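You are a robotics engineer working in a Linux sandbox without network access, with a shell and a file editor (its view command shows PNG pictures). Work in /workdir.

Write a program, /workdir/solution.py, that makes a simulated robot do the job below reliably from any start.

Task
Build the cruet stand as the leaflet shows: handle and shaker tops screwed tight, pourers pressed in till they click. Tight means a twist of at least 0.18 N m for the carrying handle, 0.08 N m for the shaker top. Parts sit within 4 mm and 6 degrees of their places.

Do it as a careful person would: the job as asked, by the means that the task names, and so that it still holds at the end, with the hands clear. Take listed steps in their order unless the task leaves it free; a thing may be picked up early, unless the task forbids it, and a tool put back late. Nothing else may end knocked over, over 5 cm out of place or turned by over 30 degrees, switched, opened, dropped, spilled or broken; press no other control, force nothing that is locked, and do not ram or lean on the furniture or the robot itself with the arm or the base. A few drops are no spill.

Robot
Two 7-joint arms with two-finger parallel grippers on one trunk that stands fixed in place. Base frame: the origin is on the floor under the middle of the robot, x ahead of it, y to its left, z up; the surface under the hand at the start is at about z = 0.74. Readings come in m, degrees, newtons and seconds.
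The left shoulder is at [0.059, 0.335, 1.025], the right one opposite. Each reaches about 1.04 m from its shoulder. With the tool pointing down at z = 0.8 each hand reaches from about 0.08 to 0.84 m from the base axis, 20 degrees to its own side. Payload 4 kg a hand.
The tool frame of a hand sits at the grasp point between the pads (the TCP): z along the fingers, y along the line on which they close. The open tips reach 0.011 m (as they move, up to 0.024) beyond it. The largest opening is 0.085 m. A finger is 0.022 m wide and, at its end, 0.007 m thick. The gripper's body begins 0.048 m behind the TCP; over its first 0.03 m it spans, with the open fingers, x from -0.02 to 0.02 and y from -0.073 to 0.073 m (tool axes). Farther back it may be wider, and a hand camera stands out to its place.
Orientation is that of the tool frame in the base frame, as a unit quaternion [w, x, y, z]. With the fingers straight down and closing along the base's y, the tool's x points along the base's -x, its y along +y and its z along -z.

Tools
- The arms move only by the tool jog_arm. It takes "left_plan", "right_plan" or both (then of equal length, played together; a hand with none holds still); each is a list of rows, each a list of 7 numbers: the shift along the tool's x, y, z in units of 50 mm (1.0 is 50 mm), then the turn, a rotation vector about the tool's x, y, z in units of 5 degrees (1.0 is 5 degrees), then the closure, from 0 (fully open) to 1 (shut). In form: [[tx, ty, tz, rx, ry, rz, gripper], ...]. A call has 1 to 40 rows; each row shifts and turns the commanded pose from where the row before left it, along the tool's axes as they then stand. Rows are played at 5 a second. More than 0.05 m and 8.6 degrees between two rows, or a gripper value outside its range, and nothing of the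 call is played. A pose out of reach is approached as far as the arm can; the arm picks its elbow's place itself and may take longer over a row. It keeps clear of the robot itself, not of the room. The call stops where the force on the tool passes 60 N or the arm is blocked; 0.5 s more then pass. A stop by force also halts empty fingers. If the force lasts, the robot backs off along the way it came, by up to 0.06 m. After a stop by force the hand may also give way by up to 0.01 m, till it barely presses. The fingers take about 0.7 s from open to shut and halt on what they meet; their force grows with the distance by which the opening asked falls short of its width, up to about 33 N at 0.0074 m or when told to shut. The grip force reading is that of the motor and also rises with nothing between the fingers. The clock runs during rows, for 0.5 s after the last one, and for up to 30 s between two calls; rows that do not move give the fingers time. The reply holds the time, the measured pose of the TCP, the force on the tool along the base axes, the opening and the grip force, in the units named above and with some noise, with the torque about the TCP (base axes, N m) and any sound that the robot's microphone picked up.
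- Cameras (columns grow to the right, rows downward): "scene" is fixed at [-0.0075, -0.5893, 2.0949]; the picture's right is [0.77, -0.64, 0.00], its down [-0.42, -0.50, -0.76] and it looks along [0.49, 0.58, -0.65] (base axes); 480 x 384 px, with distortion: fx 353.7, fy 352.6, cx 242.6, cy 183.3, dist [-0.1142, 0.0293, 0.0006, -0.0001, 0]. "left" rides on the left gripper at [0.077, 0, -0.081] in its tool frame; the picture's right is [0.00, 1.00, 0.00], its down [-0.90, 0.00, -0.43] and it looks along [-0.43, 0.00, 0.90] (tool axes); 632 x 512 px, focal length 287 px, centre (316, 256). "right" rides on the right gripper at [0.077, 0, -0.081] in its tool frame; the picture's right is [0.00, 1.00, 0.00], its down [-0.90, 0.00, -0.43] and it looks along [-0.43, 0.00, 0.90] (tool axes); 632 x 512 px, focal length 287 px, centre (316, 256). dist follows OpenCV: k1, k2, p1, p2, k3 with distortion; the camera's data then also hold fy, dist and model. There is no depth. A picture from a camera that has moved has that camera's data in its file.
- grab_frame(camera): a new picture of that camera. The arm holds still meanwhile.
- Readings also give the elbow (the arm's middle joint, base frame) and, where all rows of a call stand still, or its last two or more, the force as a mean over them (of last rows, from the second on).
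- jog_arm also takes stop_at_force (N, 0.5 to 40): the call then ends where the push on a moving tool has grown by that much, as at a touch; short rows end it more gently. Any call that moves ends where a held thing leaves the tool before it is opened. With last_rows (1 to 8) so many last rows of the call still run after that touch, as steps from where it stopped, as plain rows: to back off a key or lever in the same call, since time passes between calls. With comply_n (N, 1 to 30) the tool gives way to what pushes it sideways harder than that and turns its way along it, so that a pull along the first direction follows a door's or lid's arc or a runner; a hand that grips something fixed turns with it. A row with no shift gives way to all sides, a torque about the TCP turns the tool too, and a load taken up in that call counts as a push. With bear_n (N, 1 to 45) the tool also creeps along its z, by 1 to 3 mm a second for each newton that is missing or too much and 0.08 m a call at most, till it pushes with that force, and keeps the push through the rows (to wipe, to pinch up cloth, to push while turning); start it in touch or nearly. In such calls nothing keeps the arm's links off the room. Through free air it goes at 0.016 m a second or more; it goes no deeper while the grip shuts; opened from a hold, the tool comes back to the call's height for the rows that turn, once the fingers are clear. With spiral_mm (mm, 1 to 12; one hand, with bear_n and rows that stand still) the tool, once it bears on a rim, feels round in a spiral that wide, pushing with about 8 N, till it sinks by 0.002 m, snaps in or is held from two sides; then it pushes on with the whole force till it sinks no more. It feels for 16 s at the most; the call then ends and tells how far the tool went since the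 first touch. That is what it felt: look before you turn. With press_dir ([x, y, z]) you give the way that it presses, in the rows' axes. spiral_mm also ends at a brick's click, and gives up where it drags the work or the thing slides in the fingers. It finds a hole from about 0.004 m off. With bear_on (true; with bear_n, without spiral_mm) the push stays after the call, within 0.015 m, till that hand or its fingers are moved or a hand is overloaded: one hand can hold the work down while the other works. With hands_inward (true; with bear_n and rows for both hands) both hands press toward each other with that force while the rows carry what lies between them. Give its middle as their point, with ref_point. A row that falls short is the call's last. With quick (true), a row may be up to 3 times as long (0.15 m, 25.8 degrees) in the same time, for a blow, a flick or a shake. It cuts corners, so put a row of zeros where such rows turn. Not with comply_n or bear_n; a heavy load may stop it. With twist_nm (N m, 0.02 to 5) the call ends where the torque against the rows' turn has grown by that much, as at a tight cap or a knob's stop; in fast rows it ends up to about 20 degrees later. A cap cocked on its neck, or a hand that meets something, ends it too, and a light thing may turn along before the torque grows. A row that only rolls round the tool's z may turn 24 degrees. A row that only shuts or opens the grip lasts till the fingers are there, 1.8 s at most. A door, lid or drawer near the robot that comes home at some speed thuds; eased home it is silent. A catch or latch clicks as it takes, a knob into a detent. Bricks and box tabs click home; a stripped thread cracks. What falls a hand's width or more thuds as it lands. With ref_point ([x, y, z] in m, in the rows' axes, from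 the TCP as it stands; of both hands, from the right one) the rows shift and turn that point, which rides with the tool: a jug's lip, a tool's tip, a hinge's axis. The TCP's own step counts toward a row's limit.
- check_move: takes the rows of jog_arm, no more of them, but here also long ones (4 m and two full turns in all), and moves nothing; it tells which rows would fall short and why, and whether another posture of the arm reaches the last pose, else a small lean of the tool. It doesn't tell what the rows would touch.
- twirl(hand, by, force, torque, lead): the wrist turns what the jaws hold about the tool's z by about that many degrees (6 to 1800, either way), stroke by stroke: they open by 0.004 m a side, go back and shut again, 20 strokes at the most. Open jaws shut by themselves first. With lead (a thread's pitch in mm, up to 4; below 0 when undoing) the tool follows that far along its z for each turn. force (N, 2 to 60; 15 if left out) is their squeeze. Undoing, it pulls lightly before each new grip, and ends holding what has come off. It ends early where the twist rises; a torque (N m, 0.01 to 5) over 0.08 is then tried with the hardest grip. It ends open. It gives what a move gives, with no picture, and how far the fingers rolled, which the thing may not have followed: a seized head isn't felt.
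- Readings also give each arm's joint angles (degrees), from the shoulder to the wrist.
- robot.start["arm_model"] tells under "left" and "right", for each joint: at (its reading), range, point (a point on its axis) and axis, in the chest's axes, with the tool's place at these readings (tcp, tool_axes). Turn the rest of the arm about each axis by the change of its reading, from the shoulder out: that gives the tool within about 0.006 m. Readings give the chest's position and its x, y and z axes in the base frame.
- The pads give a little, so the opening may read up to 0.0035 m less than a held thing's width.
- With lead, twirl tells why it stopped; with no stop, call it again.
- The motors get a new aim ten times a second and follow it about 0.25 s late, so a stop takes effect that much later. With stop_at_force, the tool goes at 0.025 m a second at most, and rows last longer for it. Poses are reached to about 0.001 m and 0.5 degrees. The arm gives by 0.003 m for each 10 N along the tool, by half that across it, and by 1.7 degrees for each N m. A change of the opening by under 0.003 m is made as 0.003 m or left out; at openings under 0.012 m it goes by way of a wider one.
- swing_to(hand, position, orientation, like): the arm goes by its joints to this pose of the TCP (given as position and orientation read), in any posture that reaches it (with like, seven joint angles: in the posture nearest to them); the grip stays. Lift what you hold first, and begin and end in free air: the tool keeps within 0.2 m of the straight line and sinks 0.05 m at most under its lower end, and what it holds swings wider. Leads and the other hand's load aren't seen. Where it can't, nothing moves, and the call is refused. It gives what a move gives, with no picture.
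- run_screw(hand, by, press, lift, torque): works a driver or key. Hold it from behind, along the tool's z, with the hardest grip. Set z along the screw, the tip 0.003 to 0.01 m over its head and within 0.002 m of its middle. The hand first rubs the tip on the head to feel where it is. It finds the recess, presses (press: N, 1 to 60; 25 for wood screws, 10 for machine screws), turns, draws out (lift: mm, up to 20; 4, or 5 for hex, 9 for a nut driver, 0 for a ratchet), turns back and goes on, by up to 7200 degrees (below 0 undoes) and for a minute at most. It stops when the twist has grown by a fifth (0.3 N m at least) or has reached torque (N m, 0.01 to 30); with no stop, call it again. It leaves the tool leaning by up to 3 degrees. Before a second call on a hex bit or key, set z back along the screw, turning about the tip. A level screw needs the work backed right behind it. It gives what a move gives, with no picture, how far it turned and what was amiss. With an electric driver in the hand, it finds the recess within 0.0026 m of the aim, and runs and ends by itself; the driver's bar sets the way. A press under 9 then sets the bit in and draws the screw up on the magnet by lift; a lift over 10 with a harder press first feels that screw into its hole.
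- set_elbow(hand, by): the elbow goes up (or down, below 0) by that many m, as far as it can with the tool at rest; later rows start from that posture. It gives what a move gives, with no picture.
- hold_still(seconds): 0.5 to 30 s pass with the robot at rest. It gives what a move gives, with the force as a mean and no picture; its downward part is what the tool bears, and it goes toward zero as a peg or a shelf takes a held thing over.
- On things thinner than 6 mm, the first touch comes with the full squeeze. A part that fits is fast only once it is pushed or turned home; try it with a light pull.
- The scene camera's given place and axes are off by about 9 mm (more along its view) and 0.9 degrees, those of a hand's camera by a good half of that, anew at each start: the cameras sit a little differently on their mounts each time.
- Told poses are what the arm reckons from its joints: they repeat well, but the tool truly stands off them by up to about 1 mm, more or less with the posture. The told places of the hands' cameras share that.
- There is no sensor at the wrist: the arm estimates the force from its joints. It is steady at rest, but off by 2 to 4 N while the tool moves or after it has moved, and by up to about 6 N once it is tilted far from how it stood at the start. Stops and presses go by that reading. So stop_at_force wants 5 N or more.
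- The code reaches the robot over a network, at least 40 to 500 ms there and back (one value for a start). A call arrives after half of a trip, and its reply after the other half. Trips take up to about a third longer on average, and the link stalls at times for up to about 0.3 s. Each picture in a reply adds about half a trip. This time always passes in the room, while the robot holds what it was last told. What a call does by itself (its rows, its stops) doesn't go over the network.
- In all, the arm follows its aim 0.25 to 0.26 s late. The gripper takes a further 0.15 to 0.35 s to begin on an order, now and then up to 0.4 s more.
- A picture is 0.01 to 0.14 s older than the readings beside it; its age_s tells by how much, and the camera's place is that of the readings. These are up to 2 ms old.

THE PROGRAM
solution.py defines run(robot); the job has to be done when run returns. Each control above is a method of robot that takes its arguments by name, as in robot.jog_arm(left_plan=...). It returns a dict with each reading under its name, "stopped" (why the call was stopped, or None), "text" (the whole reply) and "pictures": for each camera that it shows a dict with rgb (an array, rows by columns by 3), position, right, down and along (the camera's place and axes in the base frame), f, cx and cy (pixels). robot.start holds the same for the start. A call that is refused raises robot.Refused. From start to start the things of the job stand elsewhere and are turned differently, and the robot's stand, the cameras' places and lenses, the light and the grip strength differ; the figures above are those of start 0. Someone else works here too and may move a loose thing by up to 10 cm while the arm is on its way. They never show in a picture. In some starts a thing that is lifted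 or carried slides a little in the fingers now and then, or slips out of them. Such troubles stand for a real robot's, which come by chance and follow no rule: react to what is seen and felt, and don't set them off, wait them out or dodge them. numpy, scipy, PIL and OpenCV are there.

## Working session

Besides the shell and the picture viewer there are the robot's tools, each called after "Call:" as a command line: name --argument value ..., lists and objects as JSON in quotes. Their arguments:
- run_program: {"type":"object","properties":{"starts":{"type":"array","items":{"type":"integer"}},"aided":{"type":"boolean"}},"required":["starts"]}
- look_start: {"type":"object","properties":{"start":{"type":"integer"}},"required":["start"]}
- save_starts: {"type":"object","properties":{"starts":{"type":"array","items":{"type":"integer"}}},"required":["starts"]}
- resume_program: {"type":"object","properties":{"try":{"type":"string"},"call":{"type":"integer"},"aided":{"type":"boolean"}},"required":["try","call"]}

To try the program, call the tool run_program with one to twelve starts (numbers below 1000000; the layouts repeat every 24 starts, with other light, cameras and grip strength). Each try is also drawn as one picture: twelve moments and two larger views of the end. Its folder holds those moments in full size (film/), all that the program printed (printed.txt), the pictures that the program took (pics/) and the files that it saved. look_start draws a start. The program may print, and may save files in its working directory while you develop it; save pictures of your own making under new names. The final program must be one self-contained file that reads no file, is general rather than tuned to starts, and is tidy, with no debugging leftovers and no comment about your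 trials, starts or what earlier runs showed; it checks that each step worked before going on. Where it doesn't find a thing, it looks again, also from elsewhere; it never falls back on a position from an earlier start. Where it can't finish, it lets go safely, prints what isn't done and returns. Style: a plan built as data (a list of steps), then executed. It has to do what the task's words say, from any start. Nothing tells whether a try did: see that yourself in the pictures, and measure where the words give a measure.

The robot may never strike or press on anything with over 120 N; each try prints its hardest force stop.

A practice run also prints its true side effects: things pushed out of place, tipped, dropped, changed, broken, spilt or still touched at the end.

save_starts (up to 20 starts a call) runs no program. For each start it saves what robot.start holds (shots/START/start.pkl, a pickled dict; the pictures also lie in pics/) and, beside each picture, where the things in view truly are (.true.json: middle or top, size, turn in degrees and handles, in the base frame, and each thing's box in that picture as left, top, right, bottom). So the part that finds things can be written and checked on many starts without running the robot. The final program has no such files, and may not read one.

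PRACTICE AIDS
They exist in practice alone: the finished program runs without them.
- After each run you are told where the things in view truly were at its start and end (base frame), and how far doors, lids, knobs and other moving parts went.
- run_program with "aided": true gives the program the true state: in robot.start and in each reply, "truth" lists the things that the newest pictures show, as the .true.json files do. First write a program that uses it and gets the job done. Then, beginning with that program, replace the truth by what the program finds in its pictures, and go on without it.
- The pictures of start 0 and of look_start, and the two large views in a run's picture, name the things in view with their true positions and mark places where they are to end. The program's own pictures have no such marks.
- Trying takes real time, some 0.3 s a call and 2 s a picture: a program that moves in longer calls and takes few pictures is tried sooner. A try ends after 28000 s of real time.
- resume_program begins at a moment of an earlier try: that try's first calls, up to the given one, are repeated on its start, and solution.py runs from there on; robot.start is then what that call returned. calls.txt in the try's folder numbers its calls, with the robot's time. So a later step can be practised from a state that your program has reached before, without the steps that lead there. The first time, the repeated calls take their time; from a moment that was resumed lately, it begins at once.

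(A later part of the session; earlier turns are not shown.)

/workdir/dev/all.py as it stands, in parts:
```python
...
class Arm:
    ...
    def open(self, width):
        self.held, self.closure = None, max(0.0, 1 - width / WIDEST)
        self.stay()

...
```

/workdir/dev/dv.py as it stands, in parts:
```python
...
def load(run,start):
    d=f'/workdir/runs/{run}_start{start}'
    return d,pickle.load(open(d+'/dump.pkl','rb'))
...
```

```bash
cd /workdir && cat src/e_job.py
```

```text
# ---------------------------------------------------------------- the job

@dataclass
class Seat:
    """Where a part belongs in the frame of its host, how far above that it meets the rim, and how
    far above that it rests till it is fastened (mm)."""
    kind: str
    host: str
    place: tuple
    entry: float
    loose: float = 0


SEATS = {
    "rail": Seat("rail", "stand", (0, 0, 44), 24),
    "handle": Seat("handle", "rail", (0, 26, 8), 16, 5),
    "oil cruet": Seat("oil cruet", "rail", (-48, 26, -28), 36),
    "vinegar cruet": Seat("vinegar cruet", "rail", (48, 26, -28), 36),
    "oil pourer": Seat("pourer", "oil cruet", (0, 0, 100), 12, 2),
    "vinegar pourer": Seat("pourer", "vinegar cruet", (0, 0, 100), 12, 2),
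    "salt shaker": Seat("salt shaker", "rail", (-52, -33, -28), 36),
    "pepper shaker": Seat("pepper shaker", "rail", (52, -33, -28), 36),
    "salt top": Seat("top", "salt shaker", (0, 0, 60), 6, 3),
    "pepper top": Seat("top", "pepper shaker", (0, 0, 60), 6, 3),
    "toothpick pot": Seat("pot", "rail", (0, -35, -28), 36),
}
STOCK = list(CUES) + ["top", "pourer"]
WHOLE_TABLE = (0.22, -0.65), (0.96, 0.55)
BACK_OF_TABLE = (0.6, -0.5), (1.1, 0.5)
# The left hand's poses for a survey (x, y, z, yaw, lean); the right hand mirrors them.
SURVEY = [(0.45, 0.28, 1.03, 12, 0), (0.66, 0.30, 1.02, 12, 8), (0.60, 0.08, 1.02, 10, 5), (0.62, 0.16, 1.0, 90, 0),
          (0.66, 0.38, 1.0, 90, 0), (0.48, 0.12, 1.0, 180, 0), (0.58, 0.06, 1.0, 270, 0), (0.64, 0.28, 1.0, 270, 0)]
SECOND_SURVEY = [(0.70, 0.42, 0.98, 30, 20), (0.68, 0.18, 0.98, 30, 15), (0.42, 0.36, 0.98, 120, -15),
                 (0.60, 0.32, 0.98, 150, -15), (0.56, 0.12, 0.98, 200, -15), (0.40, 0.14, 1.0, 230, -15)]
CONFIRMED = 0.7
OVERHEAD = TABLE + 0.19
TRIES = 5


def backed(tool):
    return tool.shifted(-BACK * tool.z)


def lies(thing):
    return isinstance(thing.shape, Lathe) and abs(thing.pose.z[2]) < 0.7


def grip_from_above(kind):
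    return next(grip for grip in grips(kind) if grip.lean == 0)


class Job:
    def __init__(self, robot):
        self.robot, self.room, self.placed, self.lost = robot, Room(), {}, []
        self.arms = [Arm(robot, "left"), Arm(robot, "right")]

    # -------- getting about

    def check_hold(self, arm):
        if arm.held and arm.width < arm.grip.width / 2:
            self.lost.append(arm.held)
            arm.held = None
            raise Trouble("it slipped out of the fingers")

    def arrives(self, arm, pose, **options):
        stopped = arm.move(pose, **options)
        self.check_hold(arm)
        distance, degrees = arm.pose.gap(pose)
        if distance < 0.008 and degrees < 4:
            return True
        if stopped:
            raise Trouble(f"the {arm.side} arm was stopped: {stopped}")
        arm.raise_elbow()
        return False

    def go(self, arm, pose, **options):
        if not any(self.arrives(arm, pose, **options) for _ in range(2)):
            raise Trouble(f"the {arm.side} arm falls short")

    def travel(self, arm, goal):
        for other in self.arms:
            if other is not arm and goal is not arm.rest and other.pose.gap(other.rest)[0] > 0.02:
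                self.travel(other, other.rest)
        for _ in range(4):
            legs = self.room.route(arm, arm.pose, goal, arm.balls(), arm.held, TABLE if arm.held else OVERHEAD)
            if legs is None:
                break
            if all(not turns and np.all(np.less(arm.pose.gap(pose), (2 * MM, 1)))
                   or self.arrives(arm, pose, stride=0.03 if arm.held else 0.045, extra_turns=turns)
                   for pose, turns in legs):
                return
        raise Trouble(f"the {arm.side} arm finds no clear way")

    # -------- looking

    def sweep(self, poses):
        views = []
        for arm in self.arms:
            for x, y, z, yaw, lean in poses:
                self.travel(arm, Pose(np.array([x, arm.sign * y, z]), pointing(arm.sign * yaw, lean)))
                views.append(arm.look())
        return views

    def look_round(self, point, count=5):
        """Pictures of a point from well above, from directions as unlike as the arm can reach."""
        arm = min(self.arms, key=lambda arm: length(point - arm.shoulder))
        R = np.array([pointing(yaw, lean) for lean in (-22, 0, 20) for yaw in SPINS[::2]])
        tools = Pose(point - R @ (CAMERA + 0.3 * GAZE), R)
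        tools = tools[(arm.slack(tools) > 3) & (self.room.gaps(tools, arm.balls(), None).min(1) > 0.025)]
        chosen, gazes, views = [0], tools.R @ GAZE, []
        for _ in range(min(count, len(gazes)) - 1):
            chosen.append(length(gazes[:, None] - gazes[chosen]).min(1).argmax())
        for i in sorted(chosen[:len(gazes)], key=lambda i: arm.joints(tools[i])[6]):
            self.travel(arm, tools[i])
            views.append(arm.look())
        return views

    def beside(self, arm, hover, away):
        """A pose for a second picture, farther off than the hover and to one side of it."""
        poses = hover.shifted(0.04 * away + np.outer([0.05, -0.05, 0], hover.R[:, 1]))
        costs = self.room.crowding(poses, arm.balls(), arm.held, FAR) + [0, 0, 0.5] + 9 * (arm.slack(poses) < 0)
        return poses[costs.argmin()]

    def search(self, kind, others, near=None, lenience=0):
        """Finds a thing anew: round where it was, else anywhere on the table."""
        found, views = None, []
        if near is not None:
            views = self.look_round(np.r_[near[:2], TABLE + 0.03])
            found = views and find(kind, (near[:2] - 0.17, near[:2] + 0.17), views, others, lenience)
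        for poses in (SURVEY, SECOND_SURVEY):
            if not found:
                views += self.sweep(poses)
                found = find(kind, WHOLE_TABLE, views, others, lenience)
        found = found or find(kind, WHOLE_TABLE, views, others, lenience + 0.2)
        if not found:
            raise Trouble(f"the {kind} is not to be seen")
        return found

    def find_lost(self):
        """Finds what has fallen or been moved; the stand is found with all that sits in it."""
        for thing in list(self.lost):
            built, lenience = [], 0
            if thing in self.placed.values():
                built, lenience = list(self.placed.values()), 0.4
            sought = built[:2][-1] if built else thing
            others = self.room.without(*self.lost, *built)
            self.adopt(sought, self.search(sought.kind, others, sought.middle, lenience).pose)
            self.lost.remove(thing)

    def confirm(self, thing, views):
        """Fits a thing that should be where it was last seen; tells whether it is."""
        others = self.room.without(thing)
        trials = [thing, jiggle(thing, views, leeway_of(thing))] + (shake_up(thing, views, others) if lies(thing) else [])
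        marks, fits = zip(*[judge(trial, views, others) for trial in trials])
        best = np.argmax(marks + 0.05 * np.eye(len(marks))[0])
        if marks[best] < CONFIRMED:
            return False
        fit = fits[best]
        gap = (fit.pose @ fit.shape.around)[:, 2].min() - floor_under(fit.middle, others)
        if lies(fit) and abs(gap) < 4 * MM:
            fit = judge(Thing(fit.kind, fit.pose.shifted(-gap * UP)), views, others, (4, 4, 0.1, 1, 1, 2))[1]
        self.adopt(thing, fit.pose)
        return True

    def adopt(self, thing, pose):
        """Gives a thing its new pose; the stand takes along what sits in it."""
        if isinstance(thing.shape, Lathe):
            thing.pose = Pose(pose.p, frame(pose.z, thing.pose.R[:, 0]))
            return
        change = pose @ thing.pose.inverse()
        for part in self.placed.values() if thing in self.placed.values() else [thing]:
            part.pose = change @ part.pose

    def see_in_hand(self, arm, view):
        """Measures how the held thing sits between the fingers, where it may have slid or swung."""
        thing, others, axes = arm.held, self.room.without(arm.held), arm.pose.R
        roll = 2 if isinstance(thing.shape, Slab) else 0.3
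        mark, fit = judge(thing, [view], others, (0.6, 0.3, 0.6, 0.3, 0.6, roll), axes)
        slid = jiggle(thing, [view], (5, 0.3, 6, 0.3, 7, roll), axes)
        slid_mark, slid = judge(slid, [view], others, (8, 0.3, 8, 0.3, 10, roll), axes, thing)
        self.adopt(thing, (slid if slid_mark > mark + 0.2 else fit).pose)
        arm.in_hand = arm.pose.inverse() @ thing.pose

    # -------- taking and putting

    def home_in(self, thing, make_plan):
        """Plans, brings the hand over the thing, and checks there that the plan still fits."""
        for _ in range(5):
            self.find_lost()
            way = make_plan()
            if way is None:
                self.lost.append(thing)
                raise Trouble(f"no way to get at the {thing.kind}")
            arm, thing.pose = way.arm, way.start
            hover = backed(way.start @ way.grip.hold)
            self.travel(arm, self.beside(arm, hover, -hover.z))
            arm.open(way.grip.opening)
            views = [arm.look()]
            self.travel(arm, hover)
            if not self.confirm(thing, views + [arm.look()]):
                self.lost.append(thing)
                continue
            distance, degrees = thing.pose.gap(way.start)
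            if distance < 0.008 and degrees < 8 and rate(self.room, arm, thing, way.grip, stack([thing.pose]), LIFT) < np.inf:
                return way
        raise Trouble(f"the {thing.kind} is never where it was seen")

    def reach(self, arm, tool):
        self.go(arm, backed(tool))
        arm.settle(backed(tool))
        if arm.feel(tool, 0.005, 8) > 2.5 * MM:
            raise Trouble("something is in the fingers' way")
        arm.settle(tool)

    def grasp(self, arm, grip):
        arm.shut()
        if abs(arm.width + MM - grip.width) > 4.5 * MM:
            raise Trouble("the fingers did not close on it")

    def let_go(self, arm, opening):
        arm.open(opening)
        self.go(arm, backed(arm.pose), stride=0.012)

    def roll(self, thing, way):
        arm, tool = way.arm, thing.pose @ way.grip.hold
        along = way.end.p - way.start.p
        self.reach(arm, tool.shifted(2 * MM * UP))
        arm.move(tool.shifted(-MM * UP), 0.002)
        arm.move(arm.pose.shifted(2 * along), 0.002, bear_n=6)
        arm.move(arm.pose.shifted(0.008 * UP), 0.002)
        self.go(arm, backed(arm.pose))
        thing.pose = thing.pose.shifted(along)

    def seat_pose(self, name, loose=False):
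        seat = SEATS[name]
        host = self.placed[seat.host].pose
        return Pose(host @ ((seat.place + loose * seat.loose * UP) * MM), host.R if seat.kind == "rail" else np.eye(3))

    def transfer(self, thing, name=None):
        """Brings the thing one stage nearer to the named seat, or else onto the free table.
        Tells whether it has arrived."""
        def make_plan():
            goals = table_goals(self.room, self.arms, thing)
            if name:
                entry = (SEATS[name].entry - SEATS[name].loose) * MM
                goals.insert(0, Goal([self.seat_pose(name, loose=True)], [0], entry, 20, name))
            way = plan_transfer(self.room, self.arms, thing, goals)
            if lies(thing) and (way is None or way.grip.opening - way.grip.width < 7 * MM):
                return plan_roll(self.room, self.arms, thing) or way
            return way

        way = self.home_in(thing, make_plan)
        if way.goal is None:
            self.roll(thing, way)
            return False
        arm, tool = way.arm, thing.pose @ way.grip.hold
        self.reach(arm, tool)
        self.grasp(arm, way.grip)
        arm.hold(thing, way.grip)
        self.go(arm, tool.shifted(LIFT * UP), stride=0.01)
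        self.put(way)
        return way.goal.seat == name

    def put(self, way):
        """Carries the held thing to the way's end, lowers it by touch and lets go."""
        arm, goal = way.arm, way.goal
        for _ in range(3):
            tool = self.aim(way)
            above = tool.shifted((goal.entry + 0.008) * UP)
            self.go(arm, above, stride=0.012)
            arm.settle(above)
            arm.feel(tool.shifted(-6 * MM * UP), 0.002, 6)
            short = np.clip(goal.entry / 2, 2 * MM, 8 * MM)
            if goal.seat and arm.pose.p[2] - tool.p[2] > short:
                arm.stay(2, bear_n=10, spiral_mm=4, press_dir=plain(-UP @ arm.pose.R))
            self.check_hold(arm)
            if not goal.seat or arm.pose.p[2] - tool.p[2] < short:
                self.let_go(arm, way.grip.opening)
                return
            self.go(arm, Pose(np.r_[arm.pose.p[:2], above.p[2]], tool.R), stride=0.006)
        raise Trouble("it does not go in")

    def aim(self, way):
        """Hovers over the way's end; tells from the pictures where the tool has to go."""
        arm, goal, end, views = way.arm, way.goal, way.end, []
        hover = (end @ arm.in_hand.inverse()).shifted((goal.entry + HOVER) * UP)
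        for pose in [self.beside(arm, hover, UP), hover] if goal.seat else [hover]:
            self.travel(arm, pose)
            views.append(arm.look())
        self.see_in_hand(arm, views[-1])
        if goal.seat:
            host = self.placed[SEATS[goal.seat].host]
            if not self.confirm(host, views):
                self.lost.append(host)
                raise Trouble("the stand is not where it was")
            seat = self.seat_pose(goal.seat, loose=True)
            end = seat if isinstance(arm.held.shape, Slab) else Pose(seat.p, end.R)
        return end @ arm.in_hand.inverse()

    def loose(self, kind):
        """A thing of this kind that is not built in yet."""
        self.find_lost()
        spare = [thing for thing in self.room.without(*self.placed.values()) if thing.kind == kind]
        if not spare:
            spare = [self.search(kind, self.room.things)]
            self.room.things += spare
        return min(spare, key=lies)

    def bring(self, thing, name=None):
        if not any(self.transfer(thing, name) for _ in range(8)):
            raise Trouble(f"the {thing.kind} does not get any nearer")

    def uncover(self, thing):
        """Puts aside what leans or lies on the thing."""
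        for other in self.room.without(thing, *self.placed.values()):
            below = other.pose @ other.shape.around - np.multiply.outer([[0.008], [0.016], [0.024]], UP)
            if isinstance(other.shape, Lathe) and thing.distance(below).min() < -3 * MM:
                self.bring(other)

    def sits(self, thing, seat, views):
        """Whether the pictures show the thing in its seat."""
        others, seated = self.room.without(thing), Thing(thing.kind, seat)
        leeway = (3, 3, 5, 2, 2, 2)
        mark, fit = max((judge(trial, views, others, leeway, anchor=seated) for trial in
                         (seated, jiggle(seated, views, leeway))), key=lambda found: found[0])
        return mark > CONFIRMED and length(fit.middle - seated.middle) < 5 * MM and angle(fit.pose.z, UP) < 6

    def hover_over(self, thing, grip):
        """Brings a hand over a part in the stand, straight above it, at the roomiest angle."""
        def make_plan():
            poses = thing.pose.spun(SPINS)
            ways = [Transfer(cost + length(arm.pose.p - thing.middle), arm, grip, poses[i], None, None)
                    for arm in self.arms for i, cost in enumerate(rate(self.room, arm, thing, grip, poses, LIFT))
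                    if cost < np.inf]
            return min(ways, key=lambda way: way.cost, default=None)
        return self.home_in(thing, make_plan).arm

    # -------- the steps

    def survey(self, _):
        for arm in self.arms[::-1]:
            arm.swing(arm.rest)
        views = self.sweep(SURVEY)
        for arm, own in zip(self.arms, (views[:len(SURVEY)], views[len(SURVEY):])):
            arm.camera = calibrate(own)
            for view in own:
                view.adopt(arm.camera)
        self.room.things, missing = [], list(STOCK)
        for more in ([], SECOND_SURVEY):
            views += self.sweep(more) if missing else []
            for kind in list(missing):
                if thing := find(kind, BACK_OF_TABLE if kind == "leaflet" else WHOLE_TABLE, views, self.room.things):
                    self.room.things.append(thing)
                    missing.remove(kind)
        if {"red board", "white board", "leaflet", "stand"} & set(missing):
            raise Trouble("not to be seen: " + ", ".join(missing))
        across = np.concatenate([(thing.pose @ thing.shape.around)[:, 1] for thing in self.room.things])
        self.room.sides = across.min() - 0.06, across.max() + 0.06

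    def draw_near(self, name):
        stand = self.loose(name)
        self.uncover(stand)
        self.bring(stand)
        stand.pose = Pose(np.r_[stand.pose.p[:2], TABLE], frame(UP, stand.pose.R[:, 0]))
        if not self.confirm(stand, self.look_round(stand.middle, 3)):
            self.lost.append(stand)
            raise Trouble("the stand is not where it was put")
        self.placed[name] = stand

    def set_in(self, name):
        thing = self.loose(SEATS[name].kind)
        self.uncover(thing)
        self.bring(thing, name)
        arm = min(self.arms, key=lambda arm: length(arm.pose.p - thing.middle))
        thing.pose, views = self.seat_pose(name, loose=True), [arm.look()]
        self.travel(arm, self.beside(arm, arm.pose, UP))
        views.append(arm.look())
        if not (self.sits(thing, thing.pose, views) or self.sits(thing, thing.pose, self.look_round(thing.middle))):
            self.lost.append(thing)
            raise Trouble("it does not sit in its place")
        self.placed[name] = thing

    def screw_handle(self, name):
        handle, grip = self.placed[name], grip_from_above("handle")
        arm = self.hover_over(handle, grip)
        self.reach(arm, handle.pose @ grip.hold)
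        for _ in range(3):
            stopped = arm.note(self.robot.twirl(hand=arm.side, by=1800, force=30, torque=0.28, lead=1.25))
            if stopped:
                break
        self.let_go(arm, grip.opening)
        handle.pose = self.seat_pose(name)

    def press_pourer(self, name):
        pourer = self.placed[name]
        grip = Grip(Pose((0.030 + fingertip(0.008)) * UP, DOWN), 0.008, 0.02, 0, 0)
        arm = self.hover_over(pourer, grip)
        self.reach(arm, pourer.pose @ grip.hold)
        arm.open(0.009)
        arm.move((pourer.pose @ grip.hold).shifted(-0.04 * UP), 0.002, stop_at_force=40)
        arm.move(pourer.pose @ grip.hold, 0.004)
        self.let_go(arm, grip.opening)
        pourer.pose = self.seat_pose(name)

    def screw_top(self, name):
        top, grip = self.placed[name], grip_from_above("top")
        seat, spins = self.seat_pose(name), np.arange(0, 360, 5.0)
        runs = []
        for arm in self.arms:
            tools = seat.spun(spins) @ grip.hold
            free = (arm.slack(tools) > 0) & (self.room.gaps(tools, grip.balls, top).min(1) > 2 * MM)
            runs += [(np.argmin(np.r_[np.roll(free, -i)[:30], False]), arm.slack(tools[i]), i, arm) for i in range(len(spins))]
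        count, _, first, arm = max(runs, key=lambda run: run[:2])
        stroke = 5.0 * (count - 1)
        start = Pose(top.pose.p, seat.spun(spins[first] + stroke).R)
        self.home_in(top, lambda: Transfer(0, arm, grip, Pose(top.pose.p, start.R), None, None))
        tool = top.pose @ grip.hold
        self.reach(arm, tool)
        for _ in range(int(np.ceil(900 / stroke))):
            self.grasp(arm, grip)
            arm.stay(3, bear_n=16)
            arm.move(arm.pose.spun(stroke), sweep=12, bear_n=16)
            arm.open(grip.opening)
            tool = Pose(np.r_[tool.p[:2], max(tool.p[2] - 2.5 * MM * stroke / 360, (seat @ grip.hold).p[2])], tool.R)
            arm.move(Pose(tool.p, arm.pose.R))
            arm.move(tool, sweep=20)
        self.let_go(arm, grip.opening)
        top.pose = seat

    def stand_back(self, _):
        for arm in self.arms:
            self.travel(arm, arm.rest)

    # -------- when a step goes wrong

    def set_down(self, arm):
        """Puts what the hand holds on the free table."""
        thing = arm.held
        self.go(arm, arm.pose.shifted(max(0, TABLE + 0.06 - thing.pose.p[2]) * UP), stride=0.01)
        way = plan_put(self.room, thing, [(0, arm, arm.grip, thing.pose)], table_goals(self.room, self.arms, thing))
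        if way is None:
            raise Trouble(f"no place to put the {thing.kind} down")
        self.put(way)

    def free_hand(self, arm):
        """Empties the hand and draws it back. What can't be carried off is lowered where it is."""
        if arm.held:
            with suppress(Trouble, self.robot.Refused):
                self.set_down(arm)
                return
        if arm.held:
            self.lost.append(arm.held)
            arm.feel(arm.pose.shifted((TABLE - arm.pose.p[2]) * UP), 0.004, 6)
        if arm.closure == 1 and arm.width > 2 * MM:
            arm.open(arm.width + 0.01)
        if arm.pose.p[2] < OVERHEAD + 0.03:
            arm.move(backed(arm.pose), 0.012)

    def perform(self, action, name):
        """Tries a step till it works; tells whether it did."""
        for _ in range(TRIES):
            try:
                action(self, name)
                return True
            except (Trouble, self.robot.Refused) as trouble:
                print(f"{name}: {trouble}")
            for arm in self.arms:
                with suppress(Trouble, self.robot.Refused):
                    self.free_hand(arm)
        return False


PLAN = [
    (Job.survey, "table"),
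    (Job.draw_near, "stand"),
    (Job.set_in, "rail"),
    (Job.set_in, "handle"),
    (Job.screw_handle, "handle"),
    (Job.set_in, "oil cruet"),
    (Job.set_in, "vinegar cruet"),
    (Job.set_in, "oil pourer"),
    (Job.press_pourer, "oil pourer"),
    (Job.set_in, "vinegar pourer"),
    (Job.press_pourer, "vinegar pourer"),
    (Job.set_in, "salt shaker"),
    (Job.set_in, "pepper shaker"),
    (Job.set_in, "salt top"),
    (Job.screw_top, "salt top"),
    (Job.set_in, "pepper top"),
    (Job.screw_top, "pepper top"),
    (Job.set_in, "toothpick pot"),
]


def run(robot):
    job, left = Job(robot), list(PLAN)
    while left and job.perform(*left[0]):
        left.pop(0)
    job.perform(Job.stand_back, "arms")
    undone = [f"{action.__name__.replace('_', ' ')} ({name})" for action, name in left]
    print("Not done: " + ", ".join(undone) if undone else "The cruet stand is built.")
```

```bash
cd /workdir && cat dev/log.py dev/build.sh dev/show.sh dev/dv.py dev/r1.py dev/p1.py; ls runs | tail -20; ls runs/019* | head
```

```text
# ======== practice-only logging
import pickle, time, traceback
np.set_printoptions(precision=1, suppress=True, linewidth=220)
_N = {'cruet stand':'stand','holed rail':'rail','green oil cruet':'oil cruet','brown vinegar cruet':'vinegar cruet','white salt shaker':'salt shaker','black pepper shaker':'pepper shaker','blue toothpick pot':'pot','carrying handle':'handle','pourer':'pourer','shaker top':'top','red drying board':'red board','white cruet board':'white board'}
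_S = dict(t=0, truth=[], n=0, job=None, views=[], dump=[])
_KNOWN = ('stopped','text','time_s','truth','pictures','chest position','chest axes')
def _short(t): return '' if not t else 'TOUCH' if 'changed by as much as was asked' in t else t[-130:]
_F = open('log.txt', 'w')
def _say(*a): print(f"{_S['t']:4.0f} #{_S['n']}", *a, file=_F, flush=True)
def _err(th):
    c = th.pose @ (np.array([0,0,{'stand':.034,'rail':.004,'red board':.016,'white board':.005}.get(th.kind, th.shape.height/2)]))
    T = [t for t in _S['truth'] if _N.get(t['name']) == th.kind]
    if not T: return 'unseen'
    t = min(T, key=lambda t: length(c - t['centre']))
    extra = f" dyaw {(twist(X, th.pose.R[:,0], UP)-t['yaw']+180)%360-180:.1f}" if th.kind in('stand','rail') else ''
    return f"err {(c - t['centre'])*1e3} tilt {angle(th.pose.z, UP):.0f}/{t['tilt']}{extra}"
class _Robot:
    def __init__(s, r): s.r, s.start, s.Refused = r, r.start, r.Refused
    def __getattr__(s, name):
        def call(**k):
            o = getattr(s.r, name)(**k); _S['n'] += 1
            _S['t'] = o.get('time_s', _S['t'])
            if name == 'grab_frame': _S['truth'] = o.get('truth', [])
            side = k.get('hand') or ('left' if 'left_plan' in k else 'right')
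            opts = {a: b for a, b in k.items() if not a.endswith('_plan') and a not in ('hand','camera','position','orientation','like','press_dir')}
            extra = {a[-40:]: (b if not isinstance(b,str) else b[:110]) for a, b in o.items() if a not in _KNOWN and not a.startswith(('left_','right_','stopped in')) and 'joints allow' not in a}
            if name in ('jog_arm','twirl','hold_still') and (opts and opts != {'stop_at_force': 8} or o['stopped'] or extra):
                _say('   ', name, side[0], opts, np.array(o[side+'_position'])*1e3, 'F', np.array(o.get(side+'_mean force', o[side+'_force'])), 'Tz', o[side+'_wrist_torque'][2], 'w', round(o[side+'_grip_width']*1e3,1), _short(o['stopped']), extra or '')
            return o
        return call
def _wrap(cls, name, before=None, after=None):
    f = getattr(cls, name)
    def g(*a, **k):
        if before: before(*a, **k)
        r = f(*a, **k)
        if after: after(r, *a, **k)
        return r
    setattr(cls, name, g)
_judge = judge; _marks = []
def judge(*a, **k):
    r = _judge(*a, **k); _marks.append(round(float(r[0]), 2)); return r
def _look(r, arm): r.call = _S['n']; r.info = dict(call=_S['n'], side=arm.side, tool=(arm.pose.p, arm.pose.R), width=arm.width, mount=(arm.camera.mount.p, arm.camera.mount.R), tint=arm.camera.tint, told=(r.told.p, r.told.R), lens=r.lens, truth=_S['truth'])
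_wrap(Arm, 'look', after=_look)
def _dump(tag, job, thing, views, **k):
    _S['dump'].append(dict(tag=tag, i=job.room.things.index(thing), things=[(t.kind, t.pose.p, t.pose.R) for t in job.room.things], views=[v.info for v in views], **k))
def _pre(job, thing, views): _marks.clear(); _S['was'] = thing.pose; _dump('confirm', job, thing, views)
_wrap(Job, 'confirm', _pre, lambda r, job, thing, views: _say('  confirm', thing.kind, [v.call for v in views], r, _marks, 'moved', (thing.pose.p-_S['was'].p)*1e3, _err(thing)))
def _pre2(job, arm, view): _marks.clear(); _S['was'] = arm.held.pose; _S['e'] = _err(arm.held); _dump('hand', job, arm.held, [view])
_wrap(Job, 'see_in_hand', _pre2, lambda r, job, arm, view: _say('  in hand', arm.held.kind, view.call, _marks, 'was', _S['e'], 'now', _err(arm.held)))
def _way(way, job, thing, mk):
    t = way.start @ way.grip.hold
    _say(' way', thing.kind, way.arm.side, f'w{way.grip.width*1e3:.0f}/{way.grip.opening*1e3:.0f} a{way.grip.lean} lean {angle(t.z,-UP):.0f} cost {way.cost:.1f}', '->', way.goal and (way.goal.seat or ('U' if way.end.z[2] > .9 else 'L')), way.end and way.end.p*1e3)
_wrap(Job, 'home_in', after=_way)
_wrap(Job, 'search', lambda job, kind, others, near=None, lenience=0: _say('  SEARCH', kind, near is not None and near*1e3), lambda r, *a, **k: _say('  found', r.middle*1e3, r.pose.z))
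def _stock(job): _say('stock', ' '.join(f"{t.kind[:3]}{t.middle[0]*1e3:.0f},{t.middle[1]*1e3:.0f}{'L' if lies(t) else ''}" for t in job.room.things[3:]))
def _pre3(job, thing, seat, views): _marks.clear(); _dump('sits', job, thing, views)
_wrap(Job, 'sits', _pre3, lambda r, job, thing, seat, views: _say('  sits', thing.kind, [v.call for v in views], r, _marks, _err(thing)))
_wrap(Job, 'aim', after=lambda r, job, way: _say('  aim', r.p*1e3))
_wrap(Arm, 'raise_elbow', lambda arm: _say('  ELBOW', np.round(arm.reply[arm.side+'_joint angles']), arm.joints(arm.pose).round(), arm.pose.p*1e3), lambda r, arm: _say('   ->', np.round(arm.reply[arm.side+'_joint angles'])))
_init = Trouble.__init__
def _trouble(s, *a): _say('TROUBLE', *a); Exception.__init__(s, *a)
Trouble.__init__ = _trouble
def _step(action):
    def g(job, *a):
        if a == ('stand',): _stock(job)
        _say('STEP', action.__name__, *a, 'cpu', round(time.process_time())); return action(job, *a)
    g.__name__, g.__doc__ = action.__name__, action.__doc__
    return g
PLAN = [(_step(s[0]), *s[1:]) for s in PLAN]
_run = run
def run(robot):
    try: _run(_Robot(robot))
    except Exception: traceback.print_exc(file=_F); print('CRASH')
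    _say('END cpu', round(time.process_time()))
    pickle.dump(_S['dump'], open('dump.pkl', 'wb'))
#!/bin/bash
# usage: build.sh [extra dev file]
cd /workdir; cat src/[a-z]_*.py $1 > solution.py; python3 -c "import ast;ast.parse(open('solution.py').read())" && wc -l solution.py
#!/bin/bash
d=/workdir/runs/$1_start$2
f=$d/log.txt; [ -f $f ] || f=$d/printed.txt
grep -v '^ *\.$' $f | grep -v '^  File\|^    [a-z~^]\|^      *[~^]' | sed -e "s/jog_arm //; s/{'stop_at_force': \([0-9]*\)}/f\1/; s/  */ /g; s/\[ /[/g; s/ \]/]/g" | cut -c1-${W:-200}
"""helpers to replay dumps"""
import sys, pickle, glob, json, types
sys.path.insert(0,'/workdir')
import numpy as np, cv2
src=''.join(open(f).read() for f in sorted(glob.glob('/workdir/src/[a-z]_*.py')))
S=types.ModuleType('S'); sys.modules['S']=S; exec(compile(src,'S','exec'),S.__dict__)
from S import *
np.set_printoptions(precision=1,suppress=True,linewidth=200)
_N = {'cruet stand':'stand','holed rail':'rail','green oil cruet':'oil cruet','brown vinegar cruet':'vinegar cruet','white salt shaker':'salt shaker','black pepper shaker':'pepper shaker','blue toothpick pot':'pot','carrying handle':'handle','pourer':'pourer','shaker top':'top','red drying board':'red board','white cruet board':'white board'}
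_G={}
def view_of(d, info):
    if d not in _G:
        calls=[int(l.split()[0]) for l in open(d+'/calls.txt') if 'grab_frame' in l]
        fs=sorted([f for f in glob.glob(d+'/pics/*.png') if '/000_' not in f],key=lambda f:int(f.split('/')[-1].split('_')[0]))
        _G[d]=[(f,np.array(json.load(open(f[:-4]+'.json'))['position']),np.array(json.load(open(f[:-4]+'.json'))['right'])) for f in fs],calls
    fs,calls=_G[d]
    k=calls.index(info['call']) if info['call'] in calls else 0
    f=min(enumerate(fs),key=lambda a:length(a[1][1]-info['told'][0])+.1*length(a[1][2]-info['told'][1][:,0])+1e-6*abs(a[0]-k))[1]
    assert length(f[1]-info['told'][0])<1e-3
    f=f[0]
    rgb=cv2.imread(f)[...,::-1].copy()
    p,R=info['told']; L=info['lens']
    pic=dict(rgb=rgb,position=p,right=R[:,0],down=R[:,1],along=R[:,2],f=L[0,0],cx=L[0,2]+.5,cy=L[1,2]+.5)
    tool=Pose(*info['tool'])
    v=View(pic,Camera(Pose(*info['mount']),info['tint']),[tool@corners(b) for b in hand_boxes(info['width'])[:7]])
    v.tool=tool; v.truth=info['truth']; v.call=info['call']; v.side=info['side']; v.width=info['width']
    return v
def load(run,start):
    d=f'/workdir/runs/{run}_start{start}'
    return d,pickle.load(open(d+'/dump.pkl','rb'))
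def unpack(d,e):
    things=[Thing(k,Pose(p,R)) for k,p,R in e['things']]
    return things, things[e['i']], [view_of(d,i) for i in e['views']]
def centre(th): return th.pose @ (np.array([0,0,{'stand':.034,'rail':.004,'red board':.016,'white board':.005}.get(th.kind, th.shape.height/2)]))
def err(th,truth):
    c=centre(th); T=[t for t in truth if _N.get(t['name'])==th.kind]
    if not T: return np.full(3,np.nan),None
    t=min(T,key=lambda t:length(c-t['centre'])); return (c-t['centre'])*1e3,t
def draw(v,things,colours,z=3,half=110,others=()):
    c=v.project(things[0].middle)[0]
    x0,y0=int(np.clip(c[0]-half,0,632-2*half)),int(np.clip(c[1]-half,0,512-2*half))
    im=cv2.resize(v.rgb[y0:y0+2*half,x0:x0+2*half,::-1],None,fx=z,fy=z,interpolation=cv2.INTER_CUBIC)
    for th,col in zip(things,colours):
        pts=visible_outline(th,v,others)[0]
        for u in v.project(pts)[0]:
            cv2.circle(im,(int((u[0]-x0+.5)*z),int((u[1]-y0+.5)*z)),1,col,-1)
    return im
from dv import *
import pickle
class R: start=pickle.load(open('/workdir/shots/0/start.pkl','rb'))
def world(run,st,call):
    d,D=load(run,st)
    e=[e for e in D if e['views'][-1]['call']==call][-1]
    things,th,views=unpack(d,e)
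    room=Room(); room.things=things
    ac=np.concatenate([(t.pose@t.shape.around)[:,1] for t in things]); room.sides=ac.min()-.06,ac.max()+.06
    arms=[Arm(R,'left'),Arm(R,'right')]
    return room,arms,th,views
if __name__=='__main__':
    room,arms,th,views=world('018',7,356)
    a=arms[1]; a.pose=views[-1].tool; a.width=.0432
    print(a.pose.p,a.pose.z,a.joints(a.pose),a.slack(a.pose), room.gaps(stack([a.pose]),a.balls(),None)*1e3)
    for dz in (0,.02,.05,.1,.15,.2,.25):
        p=a.pose.shifted(dz*UP); print(dz,a.joints(p),a.slack(p),(room.gaps(stack([p]),a.balls(),None)*1e3).min())
    for t in (0,-1,1):
        L=line(a.pose.shifted(.23*UP),a.rest,.015,5,t); print(t,a.slack(L).min(),abs(np.diff(a.joints(L),axis=0)).max(), a.joints(L)[a.slack(L).argmin()])
    room,arms,th,views=world('018',23,383)
    print(th.pose.p,th.pose.z)
    for a in arms:
      for g in grips('pourer'):
        if g.lean==60: print(a.side,g.hold.R[:,0],g.opening,rate(room,a,th,g,spins_of('pourer',[th.pose]),LIFT).min(), [ (rate(room,a,th,g,spins_of('pourer',G.poses),HOVER).min()) for G in table_goals(room,arms,th)[:1]])
exec(open('/workdir/dev/lib.py').read())
W=pickle.load(open('/workdir/dev/worlds.pkl','rb'))
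class FakeRobot:
    start=pickle.load(open('/workdir/shots/0/start.pkl','rb'))
def world(s):
    room=Room(); room.things=[Thing(k,Pose(p.copy(),R.copy())) for k,p,R in W[s][0]]
    for t in room.things:
        if t.kind=='red board' and t.pose.R[0,0]<0: t.pose=t.pose.spun(180)
        if isinstance(t.shape,Lathe): t.pose=Pose(t.pose.p,frame(t.pose.z,UP if abs(t.pose.z[2])<.9 else X))
    ys=np.concatenate([(t.pose@t.shape.around)[:,1] for t in room.things]); room.sides=(ys.min()-.06,ys.max()+.06)
    return room
SE={'rail':('rail','stand',(0,0,44),24,0,12),'handle':('handle','rail',(0,26,8),16,5,30),'oil':('oil cruet','rail',(-48,26,-28),36,0,30),'vin':('vinegar cruet','rail',(48,26,-28),36,0,30),
'p1':('pourer','oil',(0,0,100),12,4,30),'p2':('pourer','vin',(0,0,100),12,4,30),'salt':('salt shaker','rail',(-52,-33,-28),36,0,30),'pepper':('pepper shaker','rail',(52,-33,-28),36,0,30),
't1':('top','salt',(0,0,60),6,3,30),'t2':('top','pepper',(0,0,60),6,3,30),'pot':('pot','rail',(0,-35,-28),36,0,30)}
def desc(w,t):
    a=w.start@w.grip.hold; b=w.end@w.grip.hold
    return f"{w.arm.side[0]}{w.grip.width*1e3:.0f}{'n' if w.grip.opening-w.grip.width<.007 else ''}a{w.grip.lean}{'' if abs(angle(a.z,-UP)-w.grip.lean)<3 else 'l%.0f'%angle(a.z,-UP)}c{w.cost-(0 if w.goal.seat or t.kind=='stand' else 3 if w.end.z[2]>.9 else 5.5):.0f}{'S' if w.goal.seat else 'U' if w.end.z[2]>.9 else 'L'}"
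if __name__=='__main__':
  print({k:len(grips(k)) for k in GRIPS})
  for s in map(int,sys.argv[1:]):
    t0=time.time(); room=world(s); arms=[Arm(FakeRobot,x) for x in('left','right')]; placed={}; out=[]
    st=[t for t in room.things if t.kind=='stand'][0]; placed['stand']=st
    def resting_on(thing):
        return [t for t in room.without(thing) if isinstance(t.shape,Lathe) and min(thing.distance(t.pose@t.shape.around-h*UP).min() for h in(.008,.016,.024))<-.002]
    def aside(thing):
        for b in resting_on(thing):
            w=plan_transfer(room,arms,b,table_goals(room,arms,b)); out.append('aside '+b.kind+(desc(w,b) if w else 'FAIL'))
            if w: b.pose=w.end
    aside(st); w=plan_transfer(room,arms,st,table_goals(room,arms,st)); out.append('stand'+(desc(w,st) if w else 'FAIL'))
    st.pose=w.end if w else Pose(np.array([.42,0,TABLE]),turn(UP,180))
    for name,(kind,host,off,entry,loose,lean) in SE.items():
        t=[t for t in room.things if t.kind==kind and t not in placed.values()][0]; txt=name[:3]
        seat=Pose(placed[host].pose@(np.array(off)*MM),placed[host].pose.R if kind=='rail' else np.eye(3)); aside(t)
        for k in range(4):
            g=[Goal([seat.shifted(loose*MM*UP)],[0],(entry-loose)*MM,lean,name)]+(table_goals(room,arms,t) if kind!='rail' else [])
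            w=plan_transfer(room,arms,t,g)
            if not w: txt+=' FAIL'; break
            txt+=' '+desc(w,t); t.pose=w.end
            if w.goal.seat: break
        else: txt+=' LOOP'
        t.pose=seat; placed[name]=t; out.append(txt)
    print(s,f'{time.time()-t0:.0f}s','|'.join(out),flush=True)
016_start15
016_start16
016_start17
016_start18
016_start19
016_start20
016_start21
016_start22
016_start23
017_start7
018_start22
018_start23
018_start5
018_start7
019_start1
019_start10
019_start22
019_start23
019_start5
019_start7
runs/019_start1:
calls.txt
dump.pkl
film
film.png
pics
printed.txt
solution.py

runs/019_start10:
```

View /workdir/runs/019_start7/film.png

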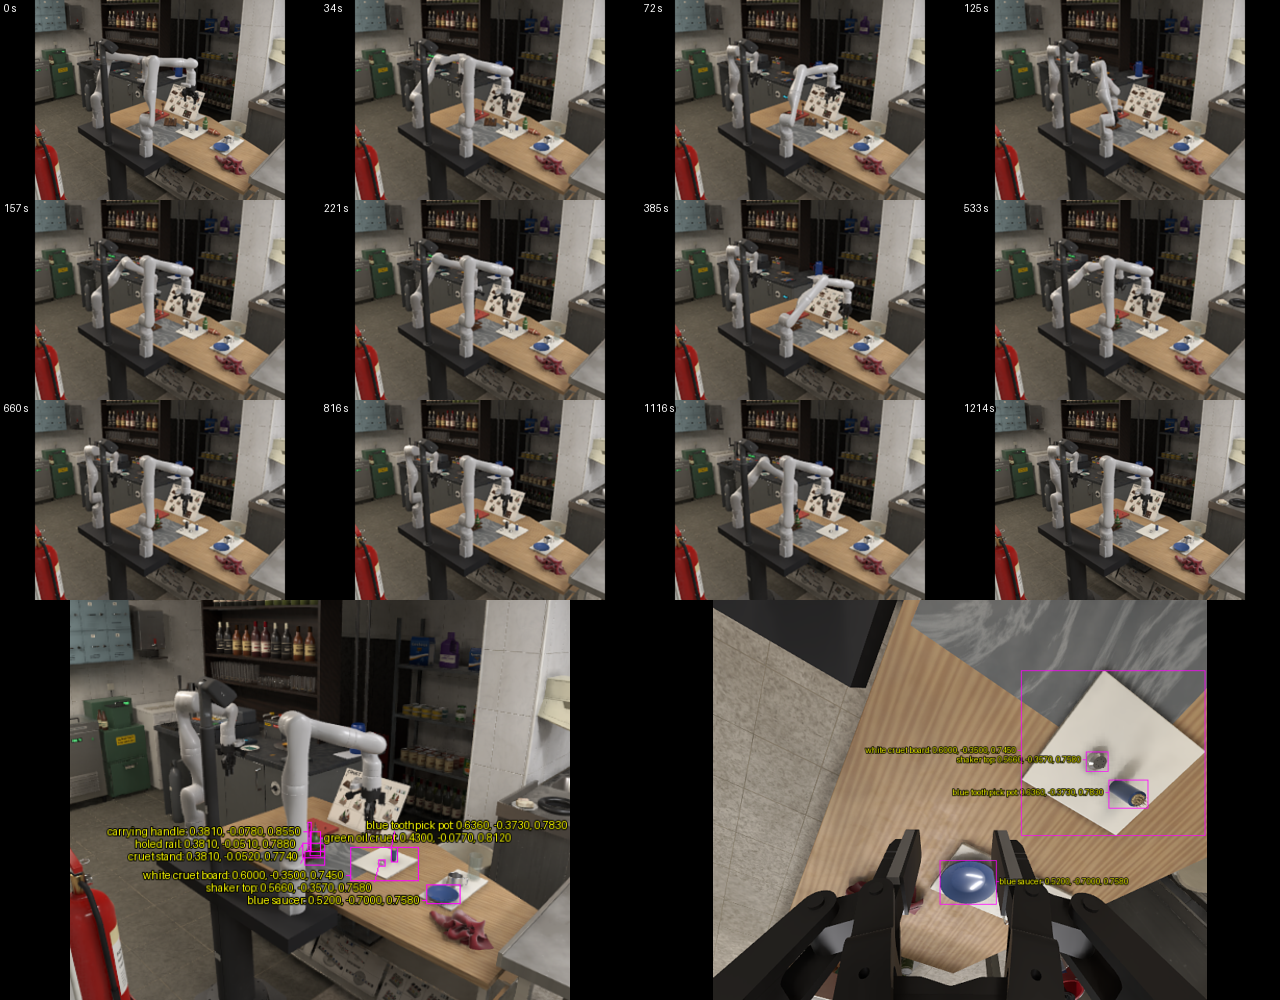

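```bash
cd /workdir && W=210 dev/show.sh 019 10 | grep -n "ELBOW\|->\ \[\|TROUBLE" | head -40; echo; W=210 dev/show.sh 019 5 | grep -n "ELBOW\|-> \[\|TROUBLE" | head -30; python3 -c "
import pickle
s=pickle.load(open('shots/0/start.pkl','rb'))
import pprint; pprint.pprint(s['arm_model'],width=200)"
```

```text
39: 335.5 #196 ELBOW [-6. 80. -96. 116. 68. 117. 175.] [39. 32. 0. 117. 28. 54. -132.] [360.5 242.1 844.1]
40: 336.5 #197 -> [-6. 80. -96. 116. 68. 117. 175.]
42: 337.5 #198 ELBOW [-6. 80. -96. 116. 68. 117. 175.] [39. 31. 0. 117. 28. 54. -132.] [359.8 243.1 844.3]
43: 338.5 #199 -> [-6. 80. -96. 116. 68. 117. 175.]
45: 339.4 #200 ELBOW [-6. 80. -96. 116. 68. 117. 175.] [39. 31. 0. 118. 28. 53. -132.] [359. 242.5 844.1]
46: 340.4 #201 -> [-6. 80. -96. 116. 68. 117. 175.]
48: 341.3 #202 ELBOW [-6. 80. -96. 116. 68. 117. 175.] [39. 32. 0. 117. 28. 54. -132.] [357.7 242.5 843.6]
49: 342.3 #203 -> [-6. 80. -96. 116. 68. 117. 175.]
50: 342.3 #203 TROUBLE the left arm finds no clear way
53: 344.2 #205 ELBOW [-8. 81. -99. 118. 68. 118. 176.] [37. 30. 0. 119. 26. 51. -128.] [356.6 243.2 843.3]
54: 345.2 #206 -> [-8. 81. -99. 118. 68. 118. 176.]
56: 346.1 #207 ELBOW [-11. 83. -103. 119. 68. 118. 175.] [35. 28. 0. 120. 23. 48. -125.] [354.5 243.3 843.1]
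57: 347.1 #208 -> [-11. 83. -103. 119. 68. 118. 175.]
59: 348.1 #209 ELBOW [-13. 85. -106. 120. 68. 118. 176.] [32. 26. 0. 121. 20. 45. -120.] [352.4 243.2 843.1]
60: 349.1 #210 -> [-13. 85. -106. 120. 69. 117. 175.]
62: 350.0 #211 ELBOW [-14. 86. -108. 121. 69. 118. 175.] [31. 26. 0. 122. 19. 44. -118.] [351. 243.3 843.]
63: 351.0 #212 -> [-14. 86. -108. 121. 69. 118. 175.]
64: 351.0 #212 TROUBLE the left arm finds no clear way
70: 360.9 #217 ELBOW [-12. 81. -110. 117. 65. 117. 176.] [33. 22. 0. 118. 16. 51. -117.] [351.5 226.1 875.9]
71: 361.9 #218 -> [-12. 81. -110. 117. 65. 117. 176.]
73: 362.8 #219 ELBOW [-12. 78. -111. 116. 63. 118. 175.] [33. 20. 0. 118. 16. 54. -117.] [350. 225.3 893.7]
74: 363.8 #220 -> [-12. 78. -111. 116. 63. 118. 175.]
76: 364.7 #221 ELBOW [-12. 77. -112. 116. 61. 118. 175.] [34. 18. 0. 117. 15. 56. -117.] [348.6 225.4 905.4]
77: 365.7 #222 -> [-12. 77. -112. 116. 61. 118. 175.]
79: 366.6 #223 ELBOW [-12. 75. -112. 115. 60. 117. 176.] [34. 17. 0. 116. 15. 58. -116.] [346.1 224.5 917.]
80: 367.6 #224 -> [-12. 75. -112. 115. 60. 117. 176.]
81: 367.6 #224 TROUBLE the left arm finds no clear way
87: 370.9 #227 ELBOW [-28. 81. -128. 122. 59. 117. 176.] [13. 8. 0. 123. 2. 50. -95.] [346. 276.1 930.]
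88: 371.9 #228 -> [-28. 81. -128. 121. 59. 117. 176.]
90: 372.8 #229 ELBOW [-31. 82. -130. 122. 58. 117. 176.] [10. 7. 0. 124. -1. 50. -91.] [344.4 283.2 930.1]
91: 373.8 #230 -> [-31. 82. -130. 122. 58. 117. 176.]
93: 374.7 #231 ELBOW [-32. 84. -132. 123. 58. 118. 175.] [6. 7. 0. 124. -4. 49. -87.] [343.4 290.1 929.4]
94: 375.7 #232 -> [-32. 84. -132. 123. 58. 118. 175.]
96: 376.6 #233 ELBOW [-34. 84. -133. 124. 58. 117. 175.] [4. 6. 0. 125. -5. 49. -85.] [342.3 293.8 929.5]
97: 377.6 #234 -> [-34. 84. -133. 123. 58. 117. 175.]
98: 377.6 #234 TROUBLE the left arm finds no clear way
104: 379.8 #236 ELBOW [-35. 82. -135. 122. 56. 117. 175.] [3. 4. 0. 123. -6. 53. -84.] [340.7 296.8 947.1]
105: 380.8 #237 -> [-35. 82. -135. 122. 56. 117. 175.]
107: 381.7 #238 ELBOW [-36. 83. -136. 122. 56. 117. 176.] [1. 4. 0. 124. -7. 52. -82.] [339.9 300.3 946.4]
108: 382.7 #239 -> [-36. 83. -136. 122. 56. 117. 176.]

17: 222.6 #132 ELBOW [175. -68. 92. 69. 53. 96. -92.] [28. 43. 0. 67. -12. 80. -50.] [501.4 33.8 930.3]
18: 223.5 #133 -> [175. -67. 94. 69. 52. 95. -92.]
20: 224.3 #134 ELBOW [175. -67. 94. 69. 52. 95. -91.] [28. 43. 0. 67. -12. 80. -50.] [502.8 33.4 930.3]
21: 225.2 #135 -> [175. -67. 94. 69. 52. 95. -91.]
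23: 225.9 #136 ELBOW [175. -66. 95. 68. 50. 95. -90.] [27. 43. 0. 66. -12. 81. -50.] [504.1 33.4 930.7]
24: 226.8 #137 -> [175. -66. 95. 68. 50. 95. -90.]
26: 227.6 #138 ELBOW [175. -66. 95. 68. 51. 95. -90.] [27. 43. 0. 67. -12. 80. -49.] [505.2 34.2 930.8]
27: 228.4 #139 -> [175. -66. 95. 68. 51. 95. -90.]
28: 228.4 #139 TROUBLE the left arm finds no clear way
34: 232.2 #141 ELBOW [175. -65. 96. 67. 50. 95. -89.] [27. 42. 0. 66. -12. 81. -50.] [507.8 34.3 940.4]
35: 233.1 #142 -> [175. -65. 96. 67. 50. 95. -89.]
37: 233.8 #143 ELBOW [176. -65. 96. 67. 50. 95. -89.] [27. 42. 0. 66. -12. 81. -50.] [507.6 32.9 940.2]
38: 234.7 #144 -> [176. -65. 96. 67. 50. 95. -89.]
40: 235.5 #145 ELBOW [175. -65. 96. 68. 50. 94. -89.] [28. 42. 0. 67. -12. 80. -49.] [506. 31.5 940.3]
41: 236.4 #146 -> [175. -65. 96. 68. 50. 94. -89.]
43: 237.1 #147 ELBOW [175. -64. 96. 69. 50. 94. -89.] [28. 42. 0. 67. -12. 80. -49.] [506. 30.1 941.]
44: 238.0 #148 -> [175. -64. 96. 69. 50. 94. -89.]
45: 238.0 #148 TROUBLE the left arm finds no clear way
51: 241.8 #150 ELBOW [175. -64. 93. 67. 51. 96. -89.] [27. 40. 0. 65. -12. 82. -50.] [508.7 32.8 963.4]
52: 242.7 #151 -> [175. -63. 95. 67. 49. 96. -88.]
54: 243.5 #152 ELBOW [176. -63. 95. 67. 49. 96. -88.] [28. 40. 0. 65. -12. 82. -49.] [507.5 31.8 963.9]
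55: 244.3 #153 -> [176. -63. 95. 67. 49. 96. -88.]
57: 245.1 #154 ELBOW [175. -64. 91. 67. 52. 97. -90.] [28. 40. 0. 65. -12. 82. -49.] [507.1 31.3 964.]
58: 246.1 #155 -> [175. -62. 95. 67. 49. 95. -88.]
60: 246.9 #156 ELBOW [175. -63. 94. 67. 50. 96. -88.] [28. 40. 0. 66. -12. 82. -49.] [506.7 30.2 963.2]
61: 247.8 #157 -> [175. -62. 95. 67. 49. 95. -88.]
62: 247.8 #157 TROUBLE the left arm finds no clear way
67: 250.4 #158 ELBOW [175. -63. 94. 68. 50. 95. -88.] [28. 40. 0. 66. -11. 81. -49.] [505.8 29.7 964.]
68: 251.4 #159 -> [176. -62. 95. 68. 50. 95. -88.]
70: 252.1 #160 ELBOW [176. -62. 95. 68. 49. 95. -88.] [28. 40. 0. 66. -11. 81. -49.] [504.6 28.7 963.8]
{'left': {'at': [-12.51, 28.17, -41.15, 88.17, 18.9, 70.96, 148.32],
          'axis': [[0.0, 0.0, -1.0], [-0.2167, 0.9762, 0.0], [0.4608, 0.1023, 0.8816], [0.4031, 0.8608, -0.3106], [0.805, -0.495, -0.3271], [0.5224, 0.8527, -0.0048], [-0.0033, -0.0036, -1.0]],
          'point': [[0.06, 0.33, -0.1284], [0.0588, 0.3352, 0.0], [0.1544, 0.363, 0.1855], [0.2488, 0.379, 0.3729], [0.414, 0.2704, 0.3067], [0.4992, 0.2178, 0.2721], [0.4985, 0.217, 0.1046]],
          'range': [[-175.0, 175.0], [-126.0, 126.0], [-175.0, 175.0], [2.0, 145.0], [-175.0, 175.0], [-117.0, 117.0], [-175.0, 175.0]],
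          'slides': [False, False, False, False, False, False, False],
          'tcp': [0.4981, 0.2165, -0.0374],
          'tool_axes': [[-1.0, -0.0032, 0.0033], [-0.0033, 1.0, -0.0036], [-0.0033, -0.0036, -1.0]]},
 'right': {'at': [-26.93, 31.61, -65.74, 82.84, 28.78, 83.7, 141.39],
           'axis': [[0.0, 0.0, 1.0], [0.4528, 0.8916, 0.0], [-0.4673, 0.2374, -0.8516], [-0.5062, 0.7179, 0.4779], [-0.7774, -0.6197, 0.1075], [-0.6234, 0.7819, -0.0008], [-0.0023, -0.0008, 1.0]],
           'point': [[0.06, -0.33, -0.1284], [0.0576, -0.3348, 0.0], [0.153, -0.3904, 0.1792], [0.2481, -0.4358, 0.3614], [0.4069, -0.302, 0.342], [0.4891, -0.2362, 0.3306], [0.4894, -0.236, 0.1632]],
           'range': [[-175.0, 175.0], [-126.0, 126.0], [-175.0, 175.0], [2.0, 145.0], [-175.0, 175.0], [-117.0, 117.0], [-175.0, 175.0]],
           'slides': [False, False, False, False, False, False, False],
           'tcp': [0.4897, -0.2359, 0.0211],
           'tool_axes': [[-1.0, 0.0007, -0.0023], [0.0007, 1.0, 0.0008], [0.0023, 0.0008, -1.0]]}}grep: warning: stray \ before white space
```

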